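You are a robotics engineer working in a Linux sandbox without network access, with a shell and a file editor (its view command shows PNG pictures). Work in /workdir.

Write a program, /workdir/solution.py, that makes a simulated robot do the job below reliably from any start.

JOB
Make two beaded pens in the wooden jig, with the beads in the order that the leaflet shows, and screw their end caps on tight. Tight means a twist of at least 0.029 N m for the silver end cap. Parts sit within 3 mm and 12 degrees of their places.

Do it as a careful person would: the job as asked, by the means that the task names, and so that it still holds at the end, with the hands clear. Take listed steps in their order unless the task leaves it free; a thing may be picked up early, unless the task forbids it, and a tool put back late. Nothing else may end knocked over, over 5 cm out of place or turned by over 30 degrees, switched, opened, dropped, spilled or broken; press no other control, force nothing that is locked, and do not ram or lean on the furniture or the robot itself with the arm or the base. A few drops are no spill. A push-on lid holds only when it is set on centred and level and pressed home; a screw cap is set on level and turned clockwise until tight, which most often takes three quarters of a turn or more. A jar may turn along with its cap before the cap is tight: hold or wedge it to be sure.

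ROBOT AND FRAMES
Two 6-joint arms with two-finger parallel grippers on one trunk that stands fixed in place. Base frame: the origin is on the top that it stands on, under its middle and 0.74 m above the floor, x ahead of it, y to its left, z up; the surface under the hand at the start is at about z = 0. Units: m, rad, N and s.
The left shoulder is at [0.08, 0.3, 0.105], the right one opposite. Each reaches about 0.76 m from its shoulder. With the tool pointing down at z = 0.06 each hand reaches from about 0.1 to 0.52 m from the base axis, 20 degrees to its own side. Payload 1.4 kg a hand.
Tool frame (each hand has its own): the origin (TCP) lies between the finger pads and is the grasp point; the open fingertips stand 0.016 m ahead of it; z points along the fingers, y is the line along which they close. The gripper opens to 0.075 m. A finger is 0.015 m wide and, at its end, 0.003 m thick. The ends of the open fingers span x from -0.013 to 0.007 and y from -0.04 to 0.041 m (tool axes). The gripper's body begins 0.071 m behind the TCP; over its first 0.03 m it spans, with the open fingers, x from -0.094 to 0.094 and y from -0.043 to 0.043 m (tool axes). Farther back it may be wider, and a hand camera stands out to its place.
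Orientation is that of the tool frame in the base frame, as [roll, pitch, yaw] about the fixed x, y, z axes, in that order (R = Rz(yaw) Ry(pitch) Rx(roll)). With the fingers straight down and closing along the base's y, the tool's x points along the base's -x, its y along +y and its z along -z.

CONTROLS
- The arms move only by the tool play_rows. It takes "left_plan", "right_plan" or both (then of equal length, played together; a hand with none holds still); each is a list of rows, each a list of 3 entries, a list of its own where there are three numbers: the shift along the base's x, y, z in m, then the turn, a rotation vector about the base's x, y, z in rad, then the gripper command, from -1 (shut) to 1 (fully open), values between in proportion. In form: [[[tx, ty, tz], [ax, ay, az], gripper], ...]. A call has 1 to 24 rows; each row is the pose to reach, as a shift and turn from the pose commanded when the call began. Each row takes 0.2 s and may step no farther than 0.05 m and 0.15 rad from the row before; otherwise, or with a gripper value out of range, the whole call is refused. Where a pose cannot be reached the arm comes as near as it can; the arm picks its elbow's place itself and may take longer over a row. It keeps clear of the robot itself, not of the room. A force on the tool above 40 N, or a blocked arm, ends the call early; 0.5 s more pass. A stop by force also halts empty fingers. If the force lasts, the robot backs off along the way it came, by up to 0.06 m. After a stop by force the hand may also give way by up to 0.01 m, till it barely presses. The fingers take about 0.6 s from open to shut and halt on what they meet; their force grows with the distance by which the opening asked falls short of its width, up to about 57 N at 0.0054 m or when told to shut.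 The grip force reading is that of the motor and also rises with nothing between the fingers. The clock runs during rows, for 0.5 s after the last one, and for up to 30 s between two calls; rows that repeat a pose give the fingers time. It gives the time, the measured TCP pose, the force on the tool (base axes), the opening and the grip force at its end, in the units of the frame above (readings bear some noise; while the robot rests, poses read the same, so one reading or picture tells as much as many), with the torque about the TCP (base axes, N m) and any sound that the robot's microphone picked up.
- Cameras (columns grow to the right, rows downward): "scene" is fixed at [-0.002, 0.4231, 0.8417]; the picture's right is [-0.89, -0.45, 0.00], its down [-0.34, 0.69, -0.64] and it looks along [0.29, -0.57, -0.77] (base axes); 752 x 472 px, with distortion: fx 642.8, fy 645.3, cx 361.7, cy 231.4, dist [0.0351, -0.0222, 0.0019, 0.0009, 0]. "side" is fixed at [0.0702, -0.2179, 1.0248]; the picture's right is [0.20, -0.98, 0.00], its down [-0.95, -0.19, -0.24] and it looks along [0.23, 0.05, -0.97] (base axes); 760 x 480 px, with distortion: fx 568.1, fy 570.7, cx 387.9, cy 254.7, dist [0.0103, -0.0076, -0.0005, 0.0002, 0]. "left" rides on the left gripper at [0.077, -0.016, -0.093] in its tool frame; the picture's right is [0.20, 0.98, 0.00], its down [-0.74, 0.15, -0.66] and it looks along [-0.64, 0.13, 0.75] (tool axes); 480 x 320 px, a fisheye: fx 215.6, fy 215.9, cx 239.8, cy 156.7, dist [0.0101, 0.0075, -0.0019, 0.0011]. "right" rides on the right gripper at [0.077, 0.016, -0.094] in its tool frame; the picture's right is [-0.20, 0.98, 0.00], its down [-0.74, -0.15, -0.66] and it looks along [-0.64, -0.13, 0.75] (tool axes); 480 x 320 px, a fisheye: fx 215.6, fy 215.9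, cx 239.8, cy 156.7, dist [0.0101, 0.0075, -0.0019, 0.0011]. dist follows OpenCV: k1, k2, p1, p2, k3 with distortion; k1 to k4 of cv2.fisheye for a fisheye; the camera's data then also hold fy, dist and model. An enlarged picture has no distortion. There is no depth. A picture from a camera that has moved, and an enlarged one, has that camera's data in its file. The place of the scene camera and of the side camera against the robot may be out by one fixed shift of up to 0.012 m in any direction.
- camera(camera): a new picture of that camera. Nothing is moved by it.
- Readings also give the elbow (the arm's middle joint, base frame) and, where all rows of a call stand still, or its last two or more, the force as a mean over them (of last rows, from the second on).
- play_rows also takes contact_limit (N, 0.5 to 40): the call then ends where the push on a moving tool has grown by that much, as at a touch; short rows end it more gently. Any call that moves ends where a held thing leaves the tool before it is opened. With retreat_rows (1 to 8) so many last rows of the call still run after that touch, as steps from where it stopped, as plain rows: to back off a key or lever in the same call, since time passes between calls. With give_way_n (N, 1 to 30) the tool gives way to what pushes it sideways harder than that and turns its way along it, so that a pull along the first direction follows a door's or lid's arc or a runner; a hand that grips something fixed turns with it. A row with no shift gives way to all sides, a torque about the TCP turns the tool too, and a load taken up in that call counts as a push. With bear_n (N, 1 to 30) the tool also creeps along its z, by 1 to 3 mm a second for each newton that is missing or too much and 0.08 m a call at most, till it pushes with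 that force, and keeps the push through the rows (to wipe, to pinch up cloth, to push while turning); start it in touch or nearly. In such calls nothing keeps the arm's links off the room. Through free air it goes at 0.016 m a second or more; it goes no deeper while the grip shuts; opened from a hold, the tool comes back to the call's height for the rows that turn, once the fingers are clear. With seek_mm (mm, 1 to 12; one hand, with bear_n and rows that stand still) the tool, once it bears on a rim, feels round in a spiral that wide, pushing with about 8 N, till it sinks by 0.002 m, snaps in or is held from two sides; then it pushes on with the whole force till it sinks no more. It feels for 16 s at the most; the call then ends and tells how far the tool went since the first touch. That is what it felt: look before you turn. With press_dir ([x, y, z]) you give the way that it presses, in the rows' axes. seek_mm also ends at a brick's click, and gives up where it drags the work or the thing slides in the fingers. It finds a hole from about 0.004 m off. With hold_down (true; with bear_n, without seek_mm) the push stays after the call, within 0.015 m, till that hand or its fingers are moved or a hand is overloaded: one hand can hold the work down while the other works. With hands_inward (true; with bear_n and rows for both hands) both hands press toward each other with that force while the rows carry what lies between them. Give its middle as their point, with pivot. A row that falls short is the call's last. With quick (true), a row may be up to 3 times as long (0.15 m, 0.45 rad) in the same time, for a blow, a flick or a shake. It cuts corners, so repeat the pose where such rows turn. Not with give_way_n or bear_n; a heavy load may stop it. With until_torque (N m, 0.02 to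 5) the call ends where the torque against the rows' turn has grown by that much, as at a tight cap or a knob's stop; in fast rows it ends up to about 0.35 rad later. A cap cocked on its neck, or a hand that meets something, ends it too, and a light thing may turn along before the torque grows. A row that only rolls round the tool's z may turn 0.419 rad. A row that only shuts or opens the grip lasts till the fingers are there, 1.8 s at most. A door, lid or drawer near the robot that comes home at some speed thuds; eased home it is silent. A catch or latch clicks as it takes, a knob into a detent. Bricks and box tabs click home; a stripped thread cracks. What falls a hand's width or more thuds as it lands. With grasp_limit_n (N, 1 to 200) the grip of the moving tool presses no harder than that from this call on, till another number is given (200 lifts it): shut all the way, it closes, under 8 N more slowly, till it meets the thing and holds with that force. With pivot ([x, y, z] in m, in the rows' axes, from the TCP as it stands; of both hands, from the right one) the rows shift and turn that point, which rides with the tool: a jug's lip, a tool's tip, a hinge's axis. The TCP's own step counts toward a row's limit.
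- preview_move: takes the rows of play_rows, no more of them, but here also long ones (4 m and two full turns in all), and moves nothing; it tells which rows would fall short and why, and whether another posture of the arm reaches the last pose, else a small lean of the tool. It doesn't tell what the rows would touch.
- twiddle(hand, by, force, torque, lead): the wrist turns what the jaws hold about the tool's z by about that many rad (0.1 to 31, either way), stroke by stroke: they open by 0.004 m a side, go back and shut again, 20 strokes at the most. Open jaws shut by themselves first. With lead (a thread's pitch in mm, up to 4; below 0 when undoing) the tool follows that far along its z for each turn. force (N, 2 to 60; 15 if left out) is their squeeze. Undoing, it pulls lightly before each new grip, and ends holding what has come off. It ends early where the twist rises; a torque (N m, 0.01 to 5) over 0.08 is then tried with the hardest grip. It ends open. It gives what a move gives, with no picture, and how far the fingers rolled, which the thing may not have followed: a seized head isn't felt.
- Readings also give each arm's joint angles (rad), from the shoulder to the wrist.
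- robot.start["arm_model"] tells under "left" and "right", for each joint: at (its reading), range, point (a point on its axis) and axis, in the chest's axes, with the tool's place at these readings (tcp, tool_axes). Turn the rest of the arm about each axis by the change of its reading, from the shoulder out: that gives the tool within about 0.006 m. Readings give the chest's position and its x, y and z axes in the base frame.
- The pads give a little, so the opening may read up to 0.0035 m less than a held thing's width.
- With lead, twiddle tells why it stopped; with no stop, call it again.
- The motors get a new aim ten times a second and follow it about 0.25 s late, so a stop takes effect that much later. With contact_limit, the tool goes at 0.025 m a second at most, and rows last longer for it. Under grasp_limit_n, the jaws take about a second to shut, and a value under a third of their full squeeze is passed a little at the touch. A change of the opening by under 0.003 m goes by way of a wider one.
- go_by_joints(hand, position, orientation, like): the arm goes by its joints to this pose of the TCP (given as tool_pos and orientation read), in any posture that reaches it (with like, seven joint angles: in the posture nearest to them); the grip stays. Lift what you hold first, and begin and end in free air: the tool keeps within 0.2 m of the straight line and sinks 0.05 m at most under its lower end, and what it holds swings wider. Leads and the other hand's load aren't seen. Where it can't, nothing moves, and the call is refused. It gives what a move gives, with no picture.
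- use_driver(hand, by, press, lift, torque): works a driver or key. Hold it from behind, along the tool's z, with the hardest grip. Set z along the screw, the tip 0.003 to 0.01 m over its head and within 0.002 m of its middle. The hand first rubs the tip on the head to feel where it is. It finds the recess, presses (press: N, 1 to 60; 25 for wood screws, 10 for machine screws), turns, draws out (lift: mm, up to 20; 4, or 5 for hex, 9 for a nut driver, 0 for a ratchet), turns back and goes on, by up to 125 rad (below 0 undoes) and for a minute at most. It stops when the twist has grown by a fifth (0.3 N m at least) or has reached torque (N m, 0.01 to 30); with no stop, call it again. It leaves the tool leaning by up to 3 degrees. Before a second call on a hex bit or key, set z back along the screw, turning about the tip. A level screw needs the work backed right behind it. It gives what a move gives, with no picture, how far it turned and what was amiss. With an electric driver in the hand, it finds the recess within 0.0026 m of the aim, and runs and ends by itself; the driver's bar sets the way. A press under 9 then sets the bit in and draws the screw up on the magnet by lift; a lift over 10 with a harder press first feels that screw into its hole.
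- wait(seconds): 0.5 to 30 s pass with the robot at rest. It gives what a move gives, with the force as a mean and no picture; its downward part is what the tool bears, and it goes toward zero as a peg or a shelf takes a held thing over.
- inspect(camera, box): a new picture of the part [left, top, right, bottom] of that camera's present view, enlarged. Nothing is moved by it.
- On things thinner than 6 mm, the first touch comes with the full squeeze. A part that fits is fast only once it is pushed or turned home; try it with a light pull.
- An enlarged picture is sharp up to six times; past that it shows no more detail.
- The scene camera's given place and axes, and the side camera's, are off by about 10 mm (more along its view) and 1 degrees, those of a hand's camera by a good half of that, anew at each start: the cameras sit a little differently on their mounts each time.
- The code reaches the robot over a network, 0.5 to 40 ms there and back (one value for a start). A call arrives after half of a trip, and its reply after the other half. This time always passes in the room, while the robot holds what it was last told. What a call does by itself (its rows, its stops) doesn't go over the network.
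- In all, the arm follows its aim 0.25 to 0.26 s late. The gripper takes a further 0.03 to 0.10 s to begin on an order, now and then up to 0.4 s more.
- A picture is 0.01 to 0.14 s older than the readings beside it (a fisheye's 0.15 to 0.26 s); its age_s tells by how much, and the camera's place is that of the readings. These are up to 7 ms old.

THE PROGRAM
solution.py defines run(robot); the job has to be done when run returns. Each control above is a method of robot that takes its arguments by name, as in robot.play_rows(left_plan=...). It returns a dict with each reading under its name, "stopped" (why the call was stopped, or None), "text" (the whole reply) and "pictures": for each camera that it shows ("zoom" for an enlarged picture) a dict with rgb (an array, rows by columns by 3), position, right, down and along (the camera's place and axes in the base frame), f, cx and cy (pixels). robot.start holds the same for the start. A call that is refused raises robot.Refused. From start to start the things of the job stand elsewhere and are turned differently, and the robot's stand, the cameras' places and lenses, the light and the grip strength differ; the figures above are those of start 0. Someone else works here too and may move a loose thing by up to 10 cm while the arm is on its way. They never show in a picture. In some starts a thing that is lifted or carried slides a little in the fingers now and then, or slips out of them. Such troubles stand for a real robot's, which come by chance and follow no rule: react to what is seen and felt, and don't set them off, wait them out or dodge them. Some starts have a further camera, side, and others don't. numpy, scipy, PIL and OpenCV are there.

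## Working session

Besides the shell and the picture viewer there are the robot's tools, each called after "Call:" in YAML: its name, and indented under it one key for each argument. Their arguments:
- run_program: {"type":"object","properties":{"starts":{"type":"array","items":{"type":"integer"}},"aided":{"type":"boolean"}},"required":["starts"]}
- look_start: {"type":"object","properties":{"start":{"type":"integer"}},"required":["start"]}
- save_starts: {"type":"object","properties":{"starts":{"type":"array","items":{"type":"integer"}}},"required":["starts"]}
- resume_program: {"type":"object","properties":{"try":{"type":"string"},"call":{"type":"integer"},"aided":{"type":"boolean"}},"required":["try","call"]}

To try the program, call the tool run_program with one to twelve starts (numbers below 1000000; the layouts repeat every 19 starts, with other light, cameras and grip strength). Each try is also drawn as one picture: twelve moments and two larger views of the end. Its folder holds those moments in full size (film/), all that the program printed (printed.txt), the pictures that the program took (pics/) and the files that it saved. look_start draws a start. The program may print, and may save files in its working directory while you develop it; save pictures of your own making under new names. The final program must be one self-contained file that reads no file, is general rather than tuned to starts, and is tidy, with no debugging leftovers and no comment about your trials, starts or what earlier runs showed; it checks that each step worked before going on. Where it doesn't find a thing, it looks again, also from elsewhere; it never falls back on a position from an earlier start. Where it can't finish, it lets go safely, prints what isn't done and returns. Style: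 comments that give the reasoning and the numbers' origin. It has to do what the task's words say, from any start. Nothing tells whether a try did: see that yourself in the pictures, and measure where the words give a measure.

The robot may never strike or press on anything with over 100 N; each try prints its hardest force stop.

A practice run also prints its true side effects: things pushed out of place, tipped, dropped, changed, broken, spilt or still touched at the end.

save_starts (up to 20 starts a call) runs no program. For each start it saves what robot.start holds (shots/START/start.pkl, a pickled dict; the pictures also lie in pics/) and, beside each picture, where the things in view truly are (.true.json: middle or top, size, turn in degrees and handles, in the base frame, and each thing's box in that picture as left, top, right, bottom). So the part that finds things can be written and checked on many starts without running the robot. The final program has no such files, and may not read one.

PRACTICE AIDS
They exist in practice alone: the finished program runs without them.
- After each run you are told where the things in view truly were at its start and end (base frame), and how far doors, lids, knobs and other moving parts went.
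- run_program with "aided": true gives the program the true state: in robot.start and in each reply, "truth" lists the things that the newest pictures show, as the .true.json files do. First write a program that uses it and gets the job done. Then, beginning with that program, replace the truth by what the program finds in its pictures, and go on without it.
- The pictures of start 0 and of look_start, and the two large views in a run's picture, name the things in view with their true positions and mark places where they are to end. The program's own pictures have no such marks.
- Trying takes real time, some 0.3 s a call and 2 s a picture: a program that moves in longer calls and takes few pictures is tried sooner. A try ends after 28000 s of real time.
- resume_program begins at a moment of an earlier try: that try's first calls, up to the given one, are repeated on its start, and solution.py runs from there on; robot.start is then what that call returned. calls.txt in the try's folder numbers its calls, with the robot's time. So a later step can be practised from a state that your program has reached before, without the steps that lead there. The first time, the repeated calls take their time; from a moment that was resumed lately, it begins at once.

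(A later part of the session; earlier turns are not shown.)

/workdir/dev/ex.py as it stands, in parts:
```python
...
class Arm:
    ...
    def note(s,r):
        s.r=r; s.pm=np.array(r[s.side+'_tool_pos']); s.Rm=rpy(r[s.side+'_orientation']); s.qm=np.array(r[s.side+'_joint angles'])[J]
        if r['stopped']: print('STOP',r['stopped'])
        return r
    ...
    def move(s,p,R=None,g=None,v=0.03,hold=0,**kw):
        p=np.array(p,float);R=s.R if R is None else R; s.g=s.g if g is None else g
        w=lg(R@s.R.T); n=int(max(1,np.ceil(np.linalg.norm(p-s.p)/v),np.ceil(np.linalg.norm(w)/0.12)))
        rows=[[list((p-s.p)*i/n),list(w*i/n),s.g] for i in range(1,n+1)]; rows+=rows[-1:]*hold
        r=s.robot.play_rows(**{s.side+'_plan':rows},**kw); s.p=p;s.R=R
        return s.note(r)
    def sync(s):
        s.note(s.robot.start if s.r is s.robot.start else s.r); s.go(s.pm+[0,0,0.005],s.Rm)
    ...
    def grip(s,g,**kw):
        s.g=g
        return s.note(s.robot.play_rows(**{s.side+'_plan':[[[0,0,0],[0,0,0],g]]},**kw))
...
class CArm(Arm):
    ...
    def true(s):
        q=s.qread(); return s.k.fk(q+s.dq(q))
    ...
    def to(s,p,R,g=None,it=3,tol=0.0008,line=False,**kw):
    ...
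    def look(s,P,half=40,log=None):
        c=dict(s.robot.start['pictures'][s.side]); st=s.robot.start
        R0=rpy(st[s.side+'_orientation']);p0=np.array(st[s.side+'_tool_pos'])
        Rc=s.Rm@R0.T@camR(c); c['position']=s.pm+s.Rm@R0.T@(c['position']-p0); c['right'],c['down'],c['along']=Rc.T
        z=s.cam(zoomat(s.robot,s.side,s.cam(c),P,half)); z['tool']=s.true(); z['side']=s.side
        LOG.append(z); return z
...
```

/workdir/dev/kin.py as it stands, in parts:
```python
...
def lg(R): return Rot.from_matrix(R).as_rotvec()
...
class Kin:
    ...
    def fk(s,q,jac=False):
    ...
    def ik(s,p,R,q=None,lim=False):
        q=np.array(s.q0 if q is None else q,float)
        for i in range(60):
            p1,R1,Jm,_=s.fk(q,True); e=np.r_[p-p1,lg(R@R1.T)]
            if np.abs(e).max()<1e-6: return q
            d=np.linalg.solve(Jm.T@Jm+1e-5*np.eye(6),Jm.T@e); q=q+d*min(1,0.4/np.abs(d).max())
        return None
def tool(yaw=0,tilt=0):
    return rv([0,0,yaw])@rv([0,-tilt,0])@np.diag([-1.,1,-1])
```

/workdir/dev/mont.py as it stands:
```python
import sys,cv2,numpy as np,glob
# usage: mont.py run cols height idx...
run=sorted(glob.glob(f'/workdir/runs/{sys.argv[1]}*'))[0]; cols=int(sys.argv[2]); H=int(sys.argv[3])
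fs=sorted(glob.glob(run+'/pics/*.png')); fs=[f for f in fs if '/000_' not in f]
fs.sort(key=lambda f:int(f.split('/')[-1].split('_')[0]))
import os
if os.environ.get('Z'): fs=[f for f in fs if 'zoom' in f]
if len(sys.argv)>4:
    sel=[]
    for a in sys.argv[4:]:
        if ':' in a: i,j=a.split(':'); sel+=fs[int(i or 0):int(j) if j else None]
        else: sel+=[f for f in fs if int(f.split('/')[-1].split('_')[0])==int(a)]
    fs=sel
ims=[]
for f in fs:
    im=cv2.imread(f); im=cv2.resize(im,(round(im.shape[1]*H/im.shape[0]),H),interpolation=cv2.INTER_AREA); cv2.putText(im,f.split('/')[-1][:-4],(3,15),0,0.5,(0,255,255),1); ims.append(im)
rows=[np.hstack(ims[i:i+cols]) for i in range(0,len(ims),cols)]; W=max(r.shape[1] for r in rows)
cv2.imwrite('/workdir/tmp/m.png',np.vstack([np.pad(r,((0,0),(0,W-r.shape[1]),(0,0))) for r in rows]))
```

```bash
cd /workdir; python3 - <<'E'
import pickle,numpy as np,sys
sys.path.insert(0,'dev')
from kin import *
np.set_printoptions(precision=1,suppress=True,linewidth=170)
o=pickle.load(open('runs/011_start0/log.pkl','rb'))
s=pickle.load(open('shots/0/start.pkl','rb')); k=Kin(s,'right'); q0=k.ik(np.array([0.33,-0.1,0.17]),tool(0.65,0.4)); Jm=k.fk(q0,True)[2]
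for m,c,q in o[12:24]+o[48:60]: print(m,c*1000,(q-c)*1000,Jm@(q-c)*1000)
E
```

```text
s25 [-0.4  2.7 -0.  -0.4  0.7  3. ] [-4.4 -9.4 -7.5  5.2 -2.9  0.2] [ 0.3 -1.   5.   9.1 -7.7 -3.5]
s25 [ 2.7 -0.2  1.5 -0.   0.2  1.7] [  0.2  -8.4 -10.2   8.   -3.2  -0.7] [-0.7  0.2  5.3  8.5 -6.9  2.1]
s25 [-0.5  1.4  1.3  2.6 -2.3  1.4] [  1.2 -14.5   2.7  -1.7  -1.4   0.4] [ -1.3  -0.1   3.9   9.2 -10.    1.4]
s25 [ 2.6  2.8 -2.9  2.2  2.9  2.7] [ -7.7  -9.3 -13.9   8.9  -7.   -6.3] [ 1.  -1.3  6.7 11.7 -9.1  0.8]
s25 [-2.1  2.8  2.3  1.9 -0.1 -1.6] [ -5.9  -6.3 -16.1  14.2  -4.5  -4.8] [ 0.4 -1.5  6.1  6.7 -5.2  0.3]
s25 [ 1.8  2.5 -1.4  0.2 -0.3  2.6] [-5.7 -8.1 -5.1  5.6 -4.3 -3.3] [ 0.1 -1.6  3.8  6.6 -4.5 -1. ]
s25 [-2.8  1.4  0.7 -2.8  1.3 -2.9] [-4.7 -9.8  5.7 -4.3 -5.1 -2.9] [-0.1 -1.1  1.6  7.9 -4.6 -0. ]
s25 [ 1.5  0.1  2.6 -2.6  2.  -2.6] [ -3.1 -13.7  10.3  -3.1   0.4  -0.5] [-1.1 -2.2  1.4  3.4 -5.6 -2.7]
s25 [-0.9 -0.4  2.8  0.4 -1.4 -1.5] [  3.1 -13.1   4.   -2.    1.2   1.9] [-1.5  0.1  3.1  6.4 -9.2  0.9]
s25 [ 2.3 -1.6 -2.3 -1.3  0.5  0.3] [ -3.5 -14.6  -3.    6.5  -2.1  -2. ] [-1.  -1.9  5.2  7.5 -8.3 -0.9]
s25 [ 1.9  0.4 -1.3 -0.5  1.9  0.8] [  1.7 -13.   -4.8   7.7  -1.4   1.8] [-1.9 -0.3  5.1  7.6 -6.9  0.6]
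s25 [ 2.8 -0.8  0.3  0.6  2.1 -2.1] [ -0.2  -8.7 -10.1   7.4  -4.3   2.9] [-0.7  0.5  5.4 10.9 -6.1 -1.1]
dither [ 0.4 -2.4 -0.7 -2.6 -0.1 -0.4] [ 2.3  2.8 -0.9  4.3  0.6  4. ] [-1.1  0.3 -0.8 -2.9  5.6 -1.5]
dither [-0.5  0.5 -2.3  2.6  1.1  1.9] [-0.  -1.4  2.8 -1.8  1.9  0.4] [ 0.  -0.4 -0.3 -1.  -1.3 -1.1]
dither [ 2.4  0.5 -2.8  1.3  0.4  2. ] [-1.3  9.5 -5.3  2.4 -0.5 -2.9] [ 1.2  0.3 -1.5 -4.5  4.9  1.5]
dither [ 0.2  1.9  3.  -0.9 -2.  -0.6] [-1.9  5.6 -1.  -0.7 -2.6 -2. ] [ 0.8  0.2 -1.4 -1.   4.1  1. ]
dither [ 1.5 -0.4  0.5 -2.2  1.4 -1.3] [-1.4 -0.2  5.3 -0.3 -3.2  1.4] [-0.9 -0.5 -1.5 -0.   5.9 -1.5]
dither [-1.9  2.2  0.4 -0.1  2.4 -2.5] [-0.4  2.2 -1.6  2.5  0.4  1.2] [ 0.  -0.2 -0.3 -1.7  2.5 -1.7]
dither [ 1.2 -1.  -1.9  1.  -0.8 -1. ] [-1.2  8.1  7.2 -8.8 -0.3  0. ] [ 1.2  0.4 -4.3 -3.7  5.5 -1.1]
dither [ 2.7 -1.8  0.1 -2.9 -2.   2.3] [-1.3  5.3 -3.   5.1 -1.8 -4.8] [-0.  -0.4 -1.  -4.6  5.8  3.8]
dither [ 1.7  0.3 -1.7  0.3 -2.9  1.3] [-4.6 -2.4  3.   3.3 -4.6 -3. ] [-0.7 -1.6 -0.3  0.1  5.  -0. ]
dither [ 1.3  0.9  0.7 -2.6 -1.5  0.4] [-1.5  3.7  1.1 -0.1 -1.4 -0.7] [ 0.2 -0.2 -1.5 -2.   4.4 -0.3]
dither [-0.6  3.   2.5 -2.1  0.5  1.2] [-0.7  0.5  6.3  0.5 -1.6 -5.4] [-0.9 -1.  -2.1 -4.9  5.5  4.9]
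dither [-2.2 -1.1  1.3  2.4 -0.9 -1.6] [-2.6  4.3 -1.2  2.1 -1.3 -0.2] [ 0.4 -0.5 -1.1 -2.2  4.8 -1.9]
```

```bash
cd /workdir; cat > solution.py <<'E'
import sys,pickle; sys.path.insert(0,'/workdir/dev')
from ex import *
np.set_printoptions(precision=1,suppress=True,linewidth=170)
def run(robot):
    R=CArm(robot,'right'); R.sync(); out=[]
    R.to([0.33,-0.1,0.17],tool(0.65,0.4),it=0); p0=R.p.copy(); R0=R.R
    def rec(n,rows,**kw):
        r=R.note(robot.play_rows(right_plan=[[list(np.array(d)/1000),[0,0,0],1] for d in rows],**kw)); R.p=R.p+np.array(rows[-1])/1000
        out.append((n,(R.p-p0)*1000,(R.pm-p0)*1000,lg(R.Rm@R0.T)*1000,r.get('right_mean force'),r['time']))
    for i in range(4): rec('still',[[0,0,0]]*3)
    for i in range(10): rec('same',[[0,0,10]]*3+[[0,0,0]]*3)
    for i in range(10): rec('same2',[[-8,-8,10]]*3+[[0,0,0]]*3)
    for i in range(10): rec('slow',[[0,0,10]]*3+[[0,0,z] for z in (8,6,4,2,0,0,0)])
    for i in range(24): rec('creep',[[0.3,0,0]]*3)
    for i in range(24): rec('creep',[[-0.3,0,0]]*3)
    for i in range(20): rec('creepy',[[0,0.3,0]]*3)
    pickle.dump(out,open('log.pkl','wb'))
E
```

```text
(no output)
```

Call:
run_program:
  starts: [0]

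```text
start 0: the program ran to its end; ended at 142 s after 104 calls; force stops 0; side effects: none; picture: runs/012_start0/film.png
truly, at the start (base frame, m): pen blank middle [0.417, 0.09, 0.082], turned -85.0 degrees; purple round bead middle [0.346, 0.235, 0.008], turned 160.0 degrees; black daisy bead middle [0.25, -0.042, 0.009], turned -87.0 degrees; yellow drum bead middle [0.248, -0.083, 0.007], turned 98.0 degrees; pink round bead middle [0.093, 0.008, 0.007], turned 30.0 degrees; pen blank middle [0.421, 0.018, 0.082], turned -85.0 degrees; purple round bead middle [0.211, -0.092, 0.008], turned 100.0 degrees; black daisy bead middle [0.376, -0.259, 0.009], turned -11.0 degrees; yellow drum bead middle [0.272, -0.29, 0.017], turned 130.0 degrees; pink round bead middle [0.331, -0.459, 0.007], turned 139.0 degrees; silver end cap middle [0.322, 0.072, 0.017], turned -45.0 degrees; silver end cap middle [0.425, -0.064, 0.007], turned 18.0 degrees; bearing cover middle [0.365, 0.3, 0.005], turned -87.0 degrees; bearing cover middle [0.365, 0.36, 0.005], turned -93.0 degrees; catch tray middle [0.48, 0.325, 0.009], turned -90.0 degrees; crank handle middle [0.237, 0.321, 0.009], turned -90.0 degrees
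truly, at the end (base frame, m): pen blank middle [0.417, 0.09, 0.082], turned -85.0 degrees; purple round bead middle [0.346, 0.235, 0.008], turned 160.0 degrees; black daisy bead middle [0.25, -0.042, 0.009], turned -87.0 degrees; yellow drum bead middle [0.248, -0.083, 0.007], turned 98.0 degrees; pink round bead middle [0.093, 0.008, 0.007], turned 30.0 degrees; pen blank middle [0.421, 0.018, 0.082], turned -85.0 degrees; purple round bead middle [0.211, -0.092, 0.008], turned 100.0 degrees; black daisy bead middle [0.376, -0.259, 0.009], turned -11.0 degrees; yellow drum bead middle [0.272, -0.29, 0.017], turned 130.0 degrees; pink round bead middle [0.331, -0.459, 0.007], turned 139.0 degrees; silver end cap middle [0.322, 0.072, 0.017], turned -45.0 degrees; silver end cap middle [0.425, -0.064, 0.007], turned 18.0 degrees; bearing cover middle [0.365, 0.3, 0.005], turned -87.0 degrees; bearing cover middle [0.365, 0.36, 0.005], turned -93.0 degrees; catch tray middle [0.48, 0.325, 0.009], turned -90.0 degrees; crank handle middle [0.237, 0.321, 0.009], turned -90.0 degrees
right at [331.3 -99.  170.5] err [1.3 1.  0.5] [2.0, 1.0, 1.2] 0.0748
```

```bash
cd /workdir; python3 - <<'E'
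import pickle,numpy as np
np.set_printoptions(precision=1,suppress=True,linewidth=170)
o=pickle.load(open('runs/012_start0/log.pkl','rb'))
for n,c,p,w,f,t in o[:34]: print(n,p,w,f)
for s in (slice(34,58),slice(58,82),slice(82,None)):
    for k in range(3): print(np.array([x[2][k] for x in o[s]]))
    print()
E
```

```text
still [0.3 1.3 0.2] [-3.8  9.3 -1.9] [1.16, 0.73, 0.91]
still [0.3 1.3 0.2] [-3.8  9.3 -1.9] [1.23, 0.71, 0.85]
still [0.2 1.2 0.2] [-3.8  9.3 -1.9] [1.12, 0.96, 0.67]
still [0.2 1.2 0.2] [-3.8  9.3 -1.9] [1.22, 0.71, 0.95]
same [ 0.4  1.8 -0.9] [-2.5  7.7 -1.9] [1.86, 0.81, 1.21]
same [-1.1  0.4 -2.1] [-3.8  9.3 -1.9] [1.43, 1.09, 1.48]
same [-1.2  0.7 -1.9] [-2.5  7.7 -1.9] [1.98, 1.08, 1.44]
same [-0.1 -0.1 -1.1] [-1.3  6.1 -3.9] [1.23, 0.82, 1.29]
same [-0.2 -0.3 -0.3] [-1.3  6.1 -3.9] [1.58, 1.13, 1.23]
same [-0.1  0.3  1.5] [-0.2  3.2 -2.3] [1.22, 0.47, 0.99]
same [-0.9 -0.4 -0.6] [-3.3  7.1 -0.3] [1.67, 0.95, 1.36]
same [-0.7 -0.1 -0.2] [-2.8  5.  -0.7] [1.46, 1.16, 0.97]
same [-0.3  0.2 -0. ] [-1.5  3.4 -0.7] [1.22, 0.67, 1.25]
same [-0.9  0.6  1.6] [-0.1  4.5  0.1] [1.4, 0.79, 1.06]
same2 [-2.  -0.   4.4] [ 7.9 -7.  -0.3] [-0.32, -0.31, 0.46]
same2 [-2.9 -1.7  3.1] [ 1.1  1.6 -2.3] [-1.38, -0.94, -1.03]
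same2 [-2.8 -1.2  2.6] [-0.9  2.6 -0.7] [-0.69, -0.44, -0.46]
same2 [-2.1 -0.8  5.1] [ 7.9 -7.   1.7] [-0.32, -0.4, 0.86]
same2 [-1.5 -0.5  3.8] [ 7.9 -7.  -0.3] [-0.65, -0.49, 0.43]
same2 [-1.6 -1.5  3.3] [ 7.9 -7.  -0.3] [-0.34, -0.02, 0.93]
same2 [-3.2 -1.   2. ] [ 2.3  0.  -0.3] [-0.81, -0.44, -0.31]
same2 [-3.2 -1.7  3. ] [ 3.5 -1.5 -2.3] [-0.83, -0.48, 0.08]
same2 [-3.5 -0.7  2.6] [ 4.3 -0.9  0.1] [-0.64, -1.23, -0.27]
same2 [-3.3 -0.7  2.2] [3.  0.6 0.1] [-0.99, -1.51, -0.81]
slow [-0.5  0.2  3.7] [ 3.   0.6 -1.9] [0.2, 0.4, 0.92]
slow [-0.9  0.7  2.3] [ 1.8  2.2 -1.9] [0.67, 0.01, 1.02]
slow [-0.7  0.1  1.7] [ 1.8  2.2 -1.9] [0.25, 0.61, 0.71]
slow [ 0.  -0.2  1.9] [ 1.1  1.6 -2.3] [0.62, 0.8, 1.09]
slow [-0.2  0.5  2.6] [ 2.3  0.  -2.3] [0.51, 0.5, 1.31]
slow [-0.8 -0.   0.6] [-1.5  3.4 -0.7] [0.99, 0.79, 0.95]
slow [-1.1 -0.8 -1.1] [-4.5  8.7 -2.3] [1.05, 0.59, 0.78]
slow [-0.7 -0.5  0.9] [-1.5  3.4 -2.7] [1.16, 0.75, 0.98]
slow [-0.9 -0.2  0.6] [-1.5  3.4 -0.7] [0.75, 0.33, 1.26]
slow [-0.9  0.1 -0.2] [-1.5  3.4 -0.7] [1.31, 0.86, 1.31]
[-1.  -1.  -1.  -1.  -0.9 -0.9 -0.9 -0.6 -0.3 -0.3 -0.1 -0.1  0.5  0.5  1.8  1.9  3.3  3.4  3.4  3.5  3.6  4.1  4.2  4.3]
[ 0.1  0.1  0.1 -0.  -0.1 -0.1 -0.2 -0.6 -0.7 -0.7 -0.7 -0.7 -0.2 -0.2  0.7  0.7 -0.  -0.  -0.  -0.  -0.1  0.1  0.1  0.1]
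[-0.2 -0.3 -0.3 -0.3 -0.4 -0.4 -0.4 -0.4 -0.3 -0.2 -0.2 -0.2 -0.9 -0.8 -0.4 -0.3 -0.7 -0.6 -0.6 -0.5 -0.5  0.2  0.2  0.3]

[5.1 5.  5.  4.8 5.  5.  4.7 4.5 4.7 4.3 4.  3.8 3.8 3.8 3.3 3.3 3.2 2.9 2.9 2.9 2.8 2.6 2.  1.8]
[-1.1 -1.  -0.9 -0.4 -0.6 -0.5 -0.2 -0.  -0.3 -0.5 -0.2 -0.  -0.  -0.1 -0.3 -0.2 -0.2 -0.4 -0.4 -0.4 -0.4 -0.4  0.5  0.4]
[ 0.4  0.4  0.4  0.6  0.6  0.6  0.6  0.6  0.5 -0.2 -0.2 -0.2 -0.2 -0.3 -1.  -1.  -1.  -1.1 -1.1 -1.2 -1.2 -0.7 -0.9 -1.2]

[ 1.5  1.3  1.3  0.5  0.5  0.5  0.5  0.5  0.5  0.  -0.8 -0.7 -0.7 -0.7 -0.7 -0.7 -0.9 -0.9 -0.9 -1.2]
[-0.1  0.1  0.1  1.   1.   1.1  1.1  1.2  1.2  2.   3.2  3.1  3.1  3.2  3.2  3.2  3.5  3.6  3.7  3.8]
[-1.4 -1.5 -1.4 -1.5 -1.4 -1.4 -1.4 -1.3 -1.3 -1.1 -1.1 -1.1 -1.1 -1.1 -1.1 -1.  -1.  -1.  -0.9 -1. ]
```

```bash
cd /workdir
cat >> dev/ex.py <<'E'
def tr(robot,A,name,near):
    ts=[t for t in robot.camera(camera=A.side)['truth'] if t['name'].startswith(name) and 'rack' not in t['name']]
    ts.sort(key=lambda t:np.linalg.norm(np.array(t['centre'])-near)); t=ts[0]
    print('   ',name,t['centre'],t['yaw'],t['tilt'],t['foot_top_z']); return np.array(t['centre'])
def rows(A,ds,**kw):
    r=A.note(A.robot.play_rows(**{A.side+'_plan':[[list(np.array(d)/1000),[0,0,0],A.g] for d in ds]},**kw)); A.p=A.p+np.array(ds[-1])/1000; st(A); return r
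def st(A): print((A.true()[0]*1000).round(1),((A.p-A.pm)*1000).round(1),A.r[A.side+'_contact_force'],A.r[A.side+'_torque'],A.r[A.side+'_gripper_width'],[l for l in A.r['text'].split('\n') if not l.startswith(('left','right','chest','time'))])
def save(robot,*arms): pickle.dump((START[0],[{k:v for k,v in A.__dict__.items() if k!='robot'} for A in arms]),open('state.pkl','wb'))
START=[None]
def load(robot,run):
    import glob
    s,ds=pickle.load(open(glob.glob(f'/workdir/runs/{run}*/state.pkl')[0],'rb')); START[0]=s; robot.start=s; out=[]
    for d in ds:
        A=CArm.__new__(CArm); A.__dict__.update(d); A.robot=robot; out.append(A)
    return out
E
cat > solution.py <<'E'
import sys,pickle; sys.path.insert(0,'/workdir/dev')
from ex import *
def run(robot):
    START[0]=robot.start
    L=CArm(robot,'left');R=CArm(robot,'right')
    L.sync();R.sync()
    P=np.array([0.417,0.09,0.075]); Rt=tool(np.radians(5-30),0.8)
    L.to(P-Rt[:,2]*0.15,Rt,g=-0.2,it=0)
    L.to(P-Rt[:,2]*0.005,Rt,line=True)
    L.grip(-1,grasp_limit_n=25)
    L.move(L.p+[0,0,0.07],v=0.01)
    H=np.array([0.3255,-0.0505,0.04]); Rt=tool(np.radians(-28),0.8)
    L.to(H+[0,0,0.095],Rt); c=tr(robot,L,'pen',H)
    off=c-L.true()[0]; print('off',off)
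    R.to([0.26,-0.16,0.10],tool(1.0,0.6),g=1,it=0)
    L.to(H+[0,0,0.0765-0.006]-off,Rt,line=True,v=0.01); c=tr(robot,L,'pen',H); R.look(H,40); L.look(H,40)
    rows(L,[[0,0,-3],[0,0,-6],[0,0,-9]]); c=tr(robot,L,'pen',H); R.look(H,40)
    for a in (0,60,120):
        d=np.array([np.sin(np.radians(a)),np.cos(np.radians(a)),0])
        rows(L,[d*k for k in (2,4,2,0,-2,-4,-2,0)]); c=tr(robot,L,'pen',H)
    R.look(H,40)
    save(robot,L,R)
E
```

```text
(no output)
```

Call:
run_program:
  starts: [0]
  aided: true

```text
start 0: the program ran to its end; ended at 26 s after 30 calls; force stops 0; side effects: pen blank is still touched; picture: runs/013_start0/film.png
truly, at the start (base frame, m): pen blank middle [0.417, 0.09, 0.082], turned -85.0 degrees; purple round bead middle [0.346, 0.235, 0.008], turned 160.0 degrees; black daisy bead middle [0.25, -0.042, 0.009], turned -87.0 degrees; yellow drum bead middle [0.248, -0.083, 0.007], turned 98.0 degrees; pink round bead middle [0.093, 0.008, 0.007], turned 30.0 degrees; pen blank middle [0.421, 0.018, 0.082], turned -85.0 degrees; purple round bead middle [0.211, -0.092, 0.008], turned 100.0 degrees; black daisy bead middle [0.376, -0.259, 0.009], turned -11.0 degrees; yellow drum bead middle [0.272, -0.29, 0.017], turned 130.0 degrees; pink round bead middle [0.331, -0.459, 0.007], turned 139.0 degrees; silver end cap middle [0.322, 0.072, 0.017], turned -45.0 degrees; silver end cap middle [0.425, -0.064, 0.007], turned 18.0 degrees; bearing cover middle [0.365, 0.3, 0.005], turned -87.0 degrees; bearing cover middle [0.365, 0.36, 0.005], turned -93.0 degrees; catch tray middle [0.48, 0.325, 0.009], turned -90.0 degrees; crank handle middle [0.237, 0.321, 0.009], turned -90.0 degrees
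truly, at the end (base frame, m): pen blank middle [0.33, -0.053, 0.107], turned -87.0 degrees; purple round bead middle [0.346, 0.235, 0.008], turned 160.0 degrees; black daisy bead middle [0.25, -0.042, 0.009], turned -87.0 degrees; yellow drum bead middle [0.248, -0.083, 0.007], turned 98.0 degrees; pink round bead middle [0.093, 0.008, 0.007], turned 30.0 degrees; pen blank middle [0.421, 0.021, 0.082], turned -84.0 degrees; purple round bead middle [0.211, -0.092, 0.008], turned 100.0 degrees; black daisy bead middle [0.376, -0.259, 0.009], turned -11.0 degrees; yellow drum bead middle [0.272, -0.29, 0.017], turned 130.0 degrees; pink round bead middle [0.331, -0.459, 0.007], turned 139.0 degrees; silver end cap middle [0.322, 0.072, 0.017], turned -45.0 degrees; silver end cap middle [0.425, -0.064, 0.007], turned 18.0 degrees; pen blank rack middle [0.417, 0.055, 0.02], turned -84.0 degrees; bead board middle [0.216, -0.304, 0.008], turned -112.0 degrees; bead board middle [0.305, 0.11, 0.008], turned -90.0 degrees; leaflet middle [0.588, -0.069, 0.133], turned -92.0 degrees
left at [319.8 136.8 181.2] err [0.3 1.3 1.7] [2.5, -0.4, 1.0] 0.0297
left at [415.   90.7  79.6] err [ 1.3 -0.8  1.1] [1.0, -0.7, 0.4] 0.0297
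left at [325.6 -51.  135.6] err [ 0.1 -0.5  0.6] [-1.6, 2.7, -1.4] 0.0098
    pen [0.321, -0.049, 0.135] -87.0 1 [0.059, 0.212]
off [-0.00464525  0.00195952 -0.00063094]
right at [ 261.3 -161.4  102.9] err [ 1.3 -1.4  2.9] [0.3, -0.3, -0.1] 0.0748
left at [329.8 -52.8 111.7] err [-0.4 -0.4  0.5] [-0.1, -0.2, 0.8] 0.0098
    pen [0.325, -0.052, 0.112] -87.0 1 [0.035, 0.188]
[331.8 -52.5 106.3] [ 0.2  0.9 -9. ] [-0.9, -0.2, 3.4] [0.02, 0.09, 0.02] 0.0098 []
    pen [0.327, -0.052, 0.107] -87.0 2 [0.03, 0.184]
[334.  -53.8 106.4] [-1.9  2.2 -9.3] [0.2, 0.1, 2.3] [0.07, 0.03, 0.0] 0.0098 []
    pen [0.33, -0.053, 0.107] -87.0 4 [0.03, 0.184]
[333.8 -54.3 106.5] [-1.7  2.7 -9.4] [0.0, -0.1, 1.7] [0.04, 0.04, -0.02] 0.0098 []
    pen [0.33, -0.053, 0.107] -87.0 4 [0.03, 0.184]
[333.9 -54.3 106.4] [-1.8  2.7 -9.3] [0.4, 1.5, 2.5] [0.03, 0.08, 0.0] 0.0098 []
    pen [0.33, -0.053, 0.107] -87.0 4 [0.03, 0.184]
```

```bash
cd /workdir; Z=1 python3 dev/mont.py 013 4 360;  tail -1 runs/013*/calls.txt
```

```text
30 26.1 s inspect
```

View /workdir/tmp/m.png

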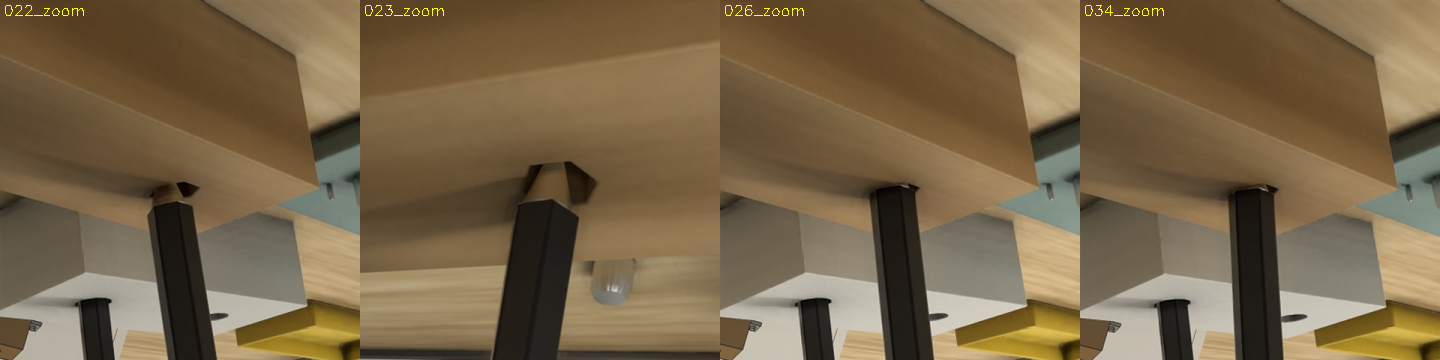

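```bash
cd /workdir; ls; ls dev runs; cat dev/kin.py; cat dev/ex.py
```

```text
dev
pics
runs
shots
solution.py
start0
tmp
dev:
__pycache__
an1.py
ex.py
kin.py
mont.py
ortho.py
rect.py

runs:
002_start0
003_start0
004_start0
005_start0
006_start0
006_start19
007_start0
007_start19
008_start0
009_start0
010_start0
011_start0
012_start0
013_start0
import numpy as np
from scipy.spatial.transform import Rotation as Rot
J=[0,1,3,4,5,6]
def rv(v): return Rot.from_rotvec(v).as_matrix()
def lg(R): return Rot.from_matrix(R).as_rotvec()
def rpy(a): return Rot.from_euler('xyz',a).as_matrix()
def torpy(R): return Rot.from_matrix(R).as_euler('xyz')
class Kin:
    def __init__(s,start,side):
        m=start['arm_model'][side]; c=np.array(start['chest position']); A=np.array(start['chest axes']).T
        s.q0=np.array(m['at'])[J]; s.rng=np.array(m['range'])[J]
        s.pt=np.array(m['point'])[J]@A.T+c; s.ax=np.array(m['axis'])[J]@A.T; s.ax/=np.linalg.norm(s.ax,axis=1)[:,None]
        s.p=A@np.array(m['tcp'])+c; s.R=Rot.from_matrix(A@np.array(m['tool_axes']).T).as_matrix()
    def fk(s,q,jac=False):
        R=np.eye(3);t=np.zeros(3);P=[];A=[]
        for i in range(6):
            P.append(R@s.pt[i]+t);A.append(R@s.ax[i])
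            Ri=rv(s.ax[i]*(q[i]-s.q0[i])); t=t+R@(s.pt[i]-Ri@s.pt[i]); R=R@Ri
        p=R@s.p+t; R=R@s.R
        if not jac: return p,R
        P=np.array(P);A=np.array(A)
        return p,R,np.vstack([np.cross(A,p-P).T,A.T]),P
    def ik(s,p,R,q=None,lim=False):
        q=np.array(s.q0 if q is None else q,float)
        for i in range(60):
            p1,R1,Jm,_=s.fk(q,True); e=np.r_[p-p1,lg(R@R1.T)]
            if np.abs(e).max()<1e-6: return q
            d=np.linalg.solve(Jm.T@Jm+1e-5*np.eye(6),Jm.T@e); q=q+d*min(1,0.4/np.abs(d).max())
        return None
def tool(yaw=0,tilt=0):
    return rv([0,0,yaw])@rv([0,-tilt,0])@np.diag([-1.,1,-1])
import sys,pickle
from kin import *
import cv2
class Arm:
    def __init__(s,robot,side):
        s.robot=robot;s.side=side;s.k=Kin(robot.start,side);s.g=1;s.r=robot.start
    def note(s,r):
        s.r=r; s.pm=np.array(r[s.side+'_tool_pos']); s.Rm=rpy(r[s.side+'_orientation']); s.qm=np.array(r[s.side+'_joint angles'])[J]
        if r['stopped']: print('STOP',r['stopped'])
        return r
    def go(s,p,R):
        s.p=np.array(p,float);s.R=R
        return s.note(s.robot.go_by_joints(hand=s.side,position=list(p),orientation=list(torpy(R))))
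    def move(s,p,R=None,g=None,v=0.03,hold=0,**kw):
        p=np.array(p,float);R=s.R if R is None else R; s.g=s.g if g is None else g
        w=lg(R@s.R.T); n=int(max(1,np.ceil(np.linalg.norm(p-s.p)/v),np.ceil(np.linalg.norm(w)/0.12)))
        rows=[[list((p-s.p)*i/n),list(w*i/n),s.g] for i in range(1,n+1)]; rows+=rows[-1:]*hold
        r=s.robot.play_rows(**{s.side+'_plan':rows},**kw); s.p=p;s.R=R
        return s.note(r)
    def sync(s):
        s.note(s.robot.start if s.r is s.robot.start else s.r); s.go(s.pm+[0,0,0.005],s.Rm)
    def jmove(s,q,g=None,hold=0):
        s.g=s.g if g is None else g
        q0=s.k.ik(s.p,s.R,s.qm); n=1
        while True:
            T=[s.k.fk(q0+(q-q0)*i/n) for i in range(n+1)]
            if all(np.linalg.norm(a[0]-b[0])<0.045 and np.linalg.norm(lg(a[1]@b[1].T))<0.14 for a,b in zip(T,T[1:])): break
            n+=1
        T=T[1:]+T[-1:]*hold
        for i in range(0,len(T),18):
            rows=[[list(p-s.p),list(lg(R@s.R.T)),s.g] for p,R in T[i:i+18]]
            s.note(s.robot.play_rows(**{s.side+'_plan':rows})); s.p,s.R=T[i:i+18][-1]
        return s.r
    def grip(s,g,**kw):
        s.g=g
        return s.note(s.robot.play_rows(**{s.side+'_plan':[[[0,0,0],[0,0,0],g]]},**kw))
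def proj(c,P):
    d=np.asarray(P,float)-c['position']; x=d@c['right'];y=d@c['down'];z=d@c['along']
    if c.get('model')=='fisheye':
        r=np.hypot(x,y)+1e-12;t=np.arctan2(r,z);k=c['dist'];td=t*(1+k[0]*t**2+k[1]*t**4+k[2]*t**6+k[3]*t**8); x=x/r*td;y=y/r*td
    else:
        x=x/z;y=y/z
        if 'dist' in c:
            k=c['dist'];r2=x*x+y*y;s=1+k[0]*r2+k[1]*r2*r2+k[4]*r2**3
            x,y=x*s+2*k[2]*x*y+k[3]*(r2+2*x*x),y*s+k[2]*(r2+2*y*y)+2*k[3]*x*y
    return np.stack([c['f']*x+c['cx'],c.get('fy',c['f'])*y+c['cy']],-1)
def zoomat(robot,cam,c,P,half):
    u,v=proj(c,P); h,w=c['rgb'].shape[:2]; u=np.clip(u,half,w-half); v=np.clip(v,half,h-half); return robot.inspect(camera=cam,box=[int(u-half),int(v-half),int(u+half),int(v+half)])['pictures']['zoom']
CAL={'left':dict(off=[-19.7,22.5,-21.6,45.7,-11.,2.6],flex=[0,33.4,33.8,81.8,27,69.8],mnt=[4.7,0.1,-6.3,6.9,0.5,-2.5]),
     'right':dict(off=[15.3,-28.5,32.6,-36.7,30.1,32.6],flex=[0,70.8,-59.9,113,463.7,-116.5],mnt=[-4.5,-4.4,9.2,11.6,5.3,1.4])}
def camR(p): return Rot.from_matrix(np.c_[p['right'],p['down'],p['along']]).as_matrix()
class CArm(Arm):
    def dq(s,q):
        c=CAL[s.side]; p,R,Jm,P=s.k.fk(q,True); cg=p+R@[-0.04,0,-0.12]
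        tau=np.array([Jm[3:,j]@np.cross(cg-P[j],[0,0,-1.]) for j in range(6)])
        return (np.array(c['off'])+np.array(c['flex'])*tau)/1000
    def qread(s): return s.k.ik(s.pm,s.Rm,s.qm)
    def true(s):
        q=s.qread(); return s.k.fk(q+s.dq(q))
    def qfor(s,p,R):
        q=s.k.ik(np.array(p,float),R,s.qm); return q-s.dq(q)
    def to(s,p,R,g=None,it=3,tol=0.0008,line=False,**kw):
        q=s.qfor(p,R)
        if (q<s.k.rng[:,0]).any() or (q>s.k.rng[:,1]).any(): print('LIMIT',q)
        if line: s.move(*s.k.fk(q),g=g,**kw)
        else: s.jmove(q,g=g)
        for i in range(it):
            e=np.array(p)-s.true()[0]
            if np.linalg.norm(e)<tol: break
            s.move(s.p+0.8*e)
        print(s.side,'at',(s.true()[0]*1000).round(1),'err',((s.true()[0]-p)*1000).round(1),s.r[s.side+'_contact_force'],s.r[s.side+'_gripper_width'])
    def cam(s,pic):
        m=np.array(CAL[s.side]['mnt'])/1000; p,R=s.true(); c=dict(pic)
        c['position']=p+R@(s.Rm.T@(pic['position']-s.pm)+m[:3]); c['right'],c['down'],c['along']=(R@rv(m[3:])@s.Rm.T@camR(pic)).T
        return c
    def look(s,P,half=40,log=None):
        c=dict(s.robot.start['pictures'][s.side]); st=s.robot.start
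        R0=rpy(st[s.side+'_orientation']);p0=np.array(st[s.side+'_tool_pos'])
        Rc=s.Rm@R0.T@camR(c); c['position']=s.pm+s.Rm@R0.T@(c['position']-p0); c['right'],c['down'],c['along']=Rc.T
        z=s.cam(zoomat(s.robot,s.side,s.cam(c),P,half)); z['tool']=s.true(); z['side']=s.side
        LOG.append(z); return z
LOG=[]
def T(robot,name,near=None):
    ts=[t for t in robot.camera(camera='side')['truth'] if t['name'].startswith(name)]
    if near is not None: ts.sort(key=lambda t:np.linalg.norm(np.array(t['centre'])-near))
    return ts
def tr(robot,A,name,near):
    ts=[t for t in robot.camera(camera=A.side)['truth'] if t['name'].startswith(name) and 'rack' not in t['name']]
    ts.sort(key=lambda t:np.linalg.norm(np.array(t['centre'])-near)); t=ts[0]
    print('   ',name,t['centre'],t['yaw'],t['tilt'],t['foot_top_z']); return np.array(t['centre'])
def rows(A,ds,**kw):
    r=A.note(A.robot.play_rows(**{A.side+'_plan':[[list(np.array(d)/1000),[0,0,0],A.g] for d in ds]},**kw)); A.p=A.p+np.array(ds[-1])/1000; st(A); return r
def st(A): print((A.true()[0]*1000).round(1),((A.p-A.pm)*1000).round(1),A.r[A.side+'_contact_force'],A.r[A.side+'_torque'],A.r[A.side+'_gripper_width'],[l for l in A.r['text'].split('\n') if not l.startswith(('left','right','chest','time'))])
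def save(robot,*arms): pickle.dump((START[0],[{k:v for k,v in A.__dict__.items() if k!='robot'} for A in arms]),open('state.pkl','wb'))
START=[None]
def load(robot,run):
    import glob
    s,ds=pickle.load(open(glob.glob(f'/workdir/runs/{run}*/state.pkl')[0],'rb')); START[0]=s; robot.start=s; out=[]
    for d in ds:
        A=CArm.__new__(CArm); A.__dict__.update(d); A.robot=robot; out.append(A)
    return out
```

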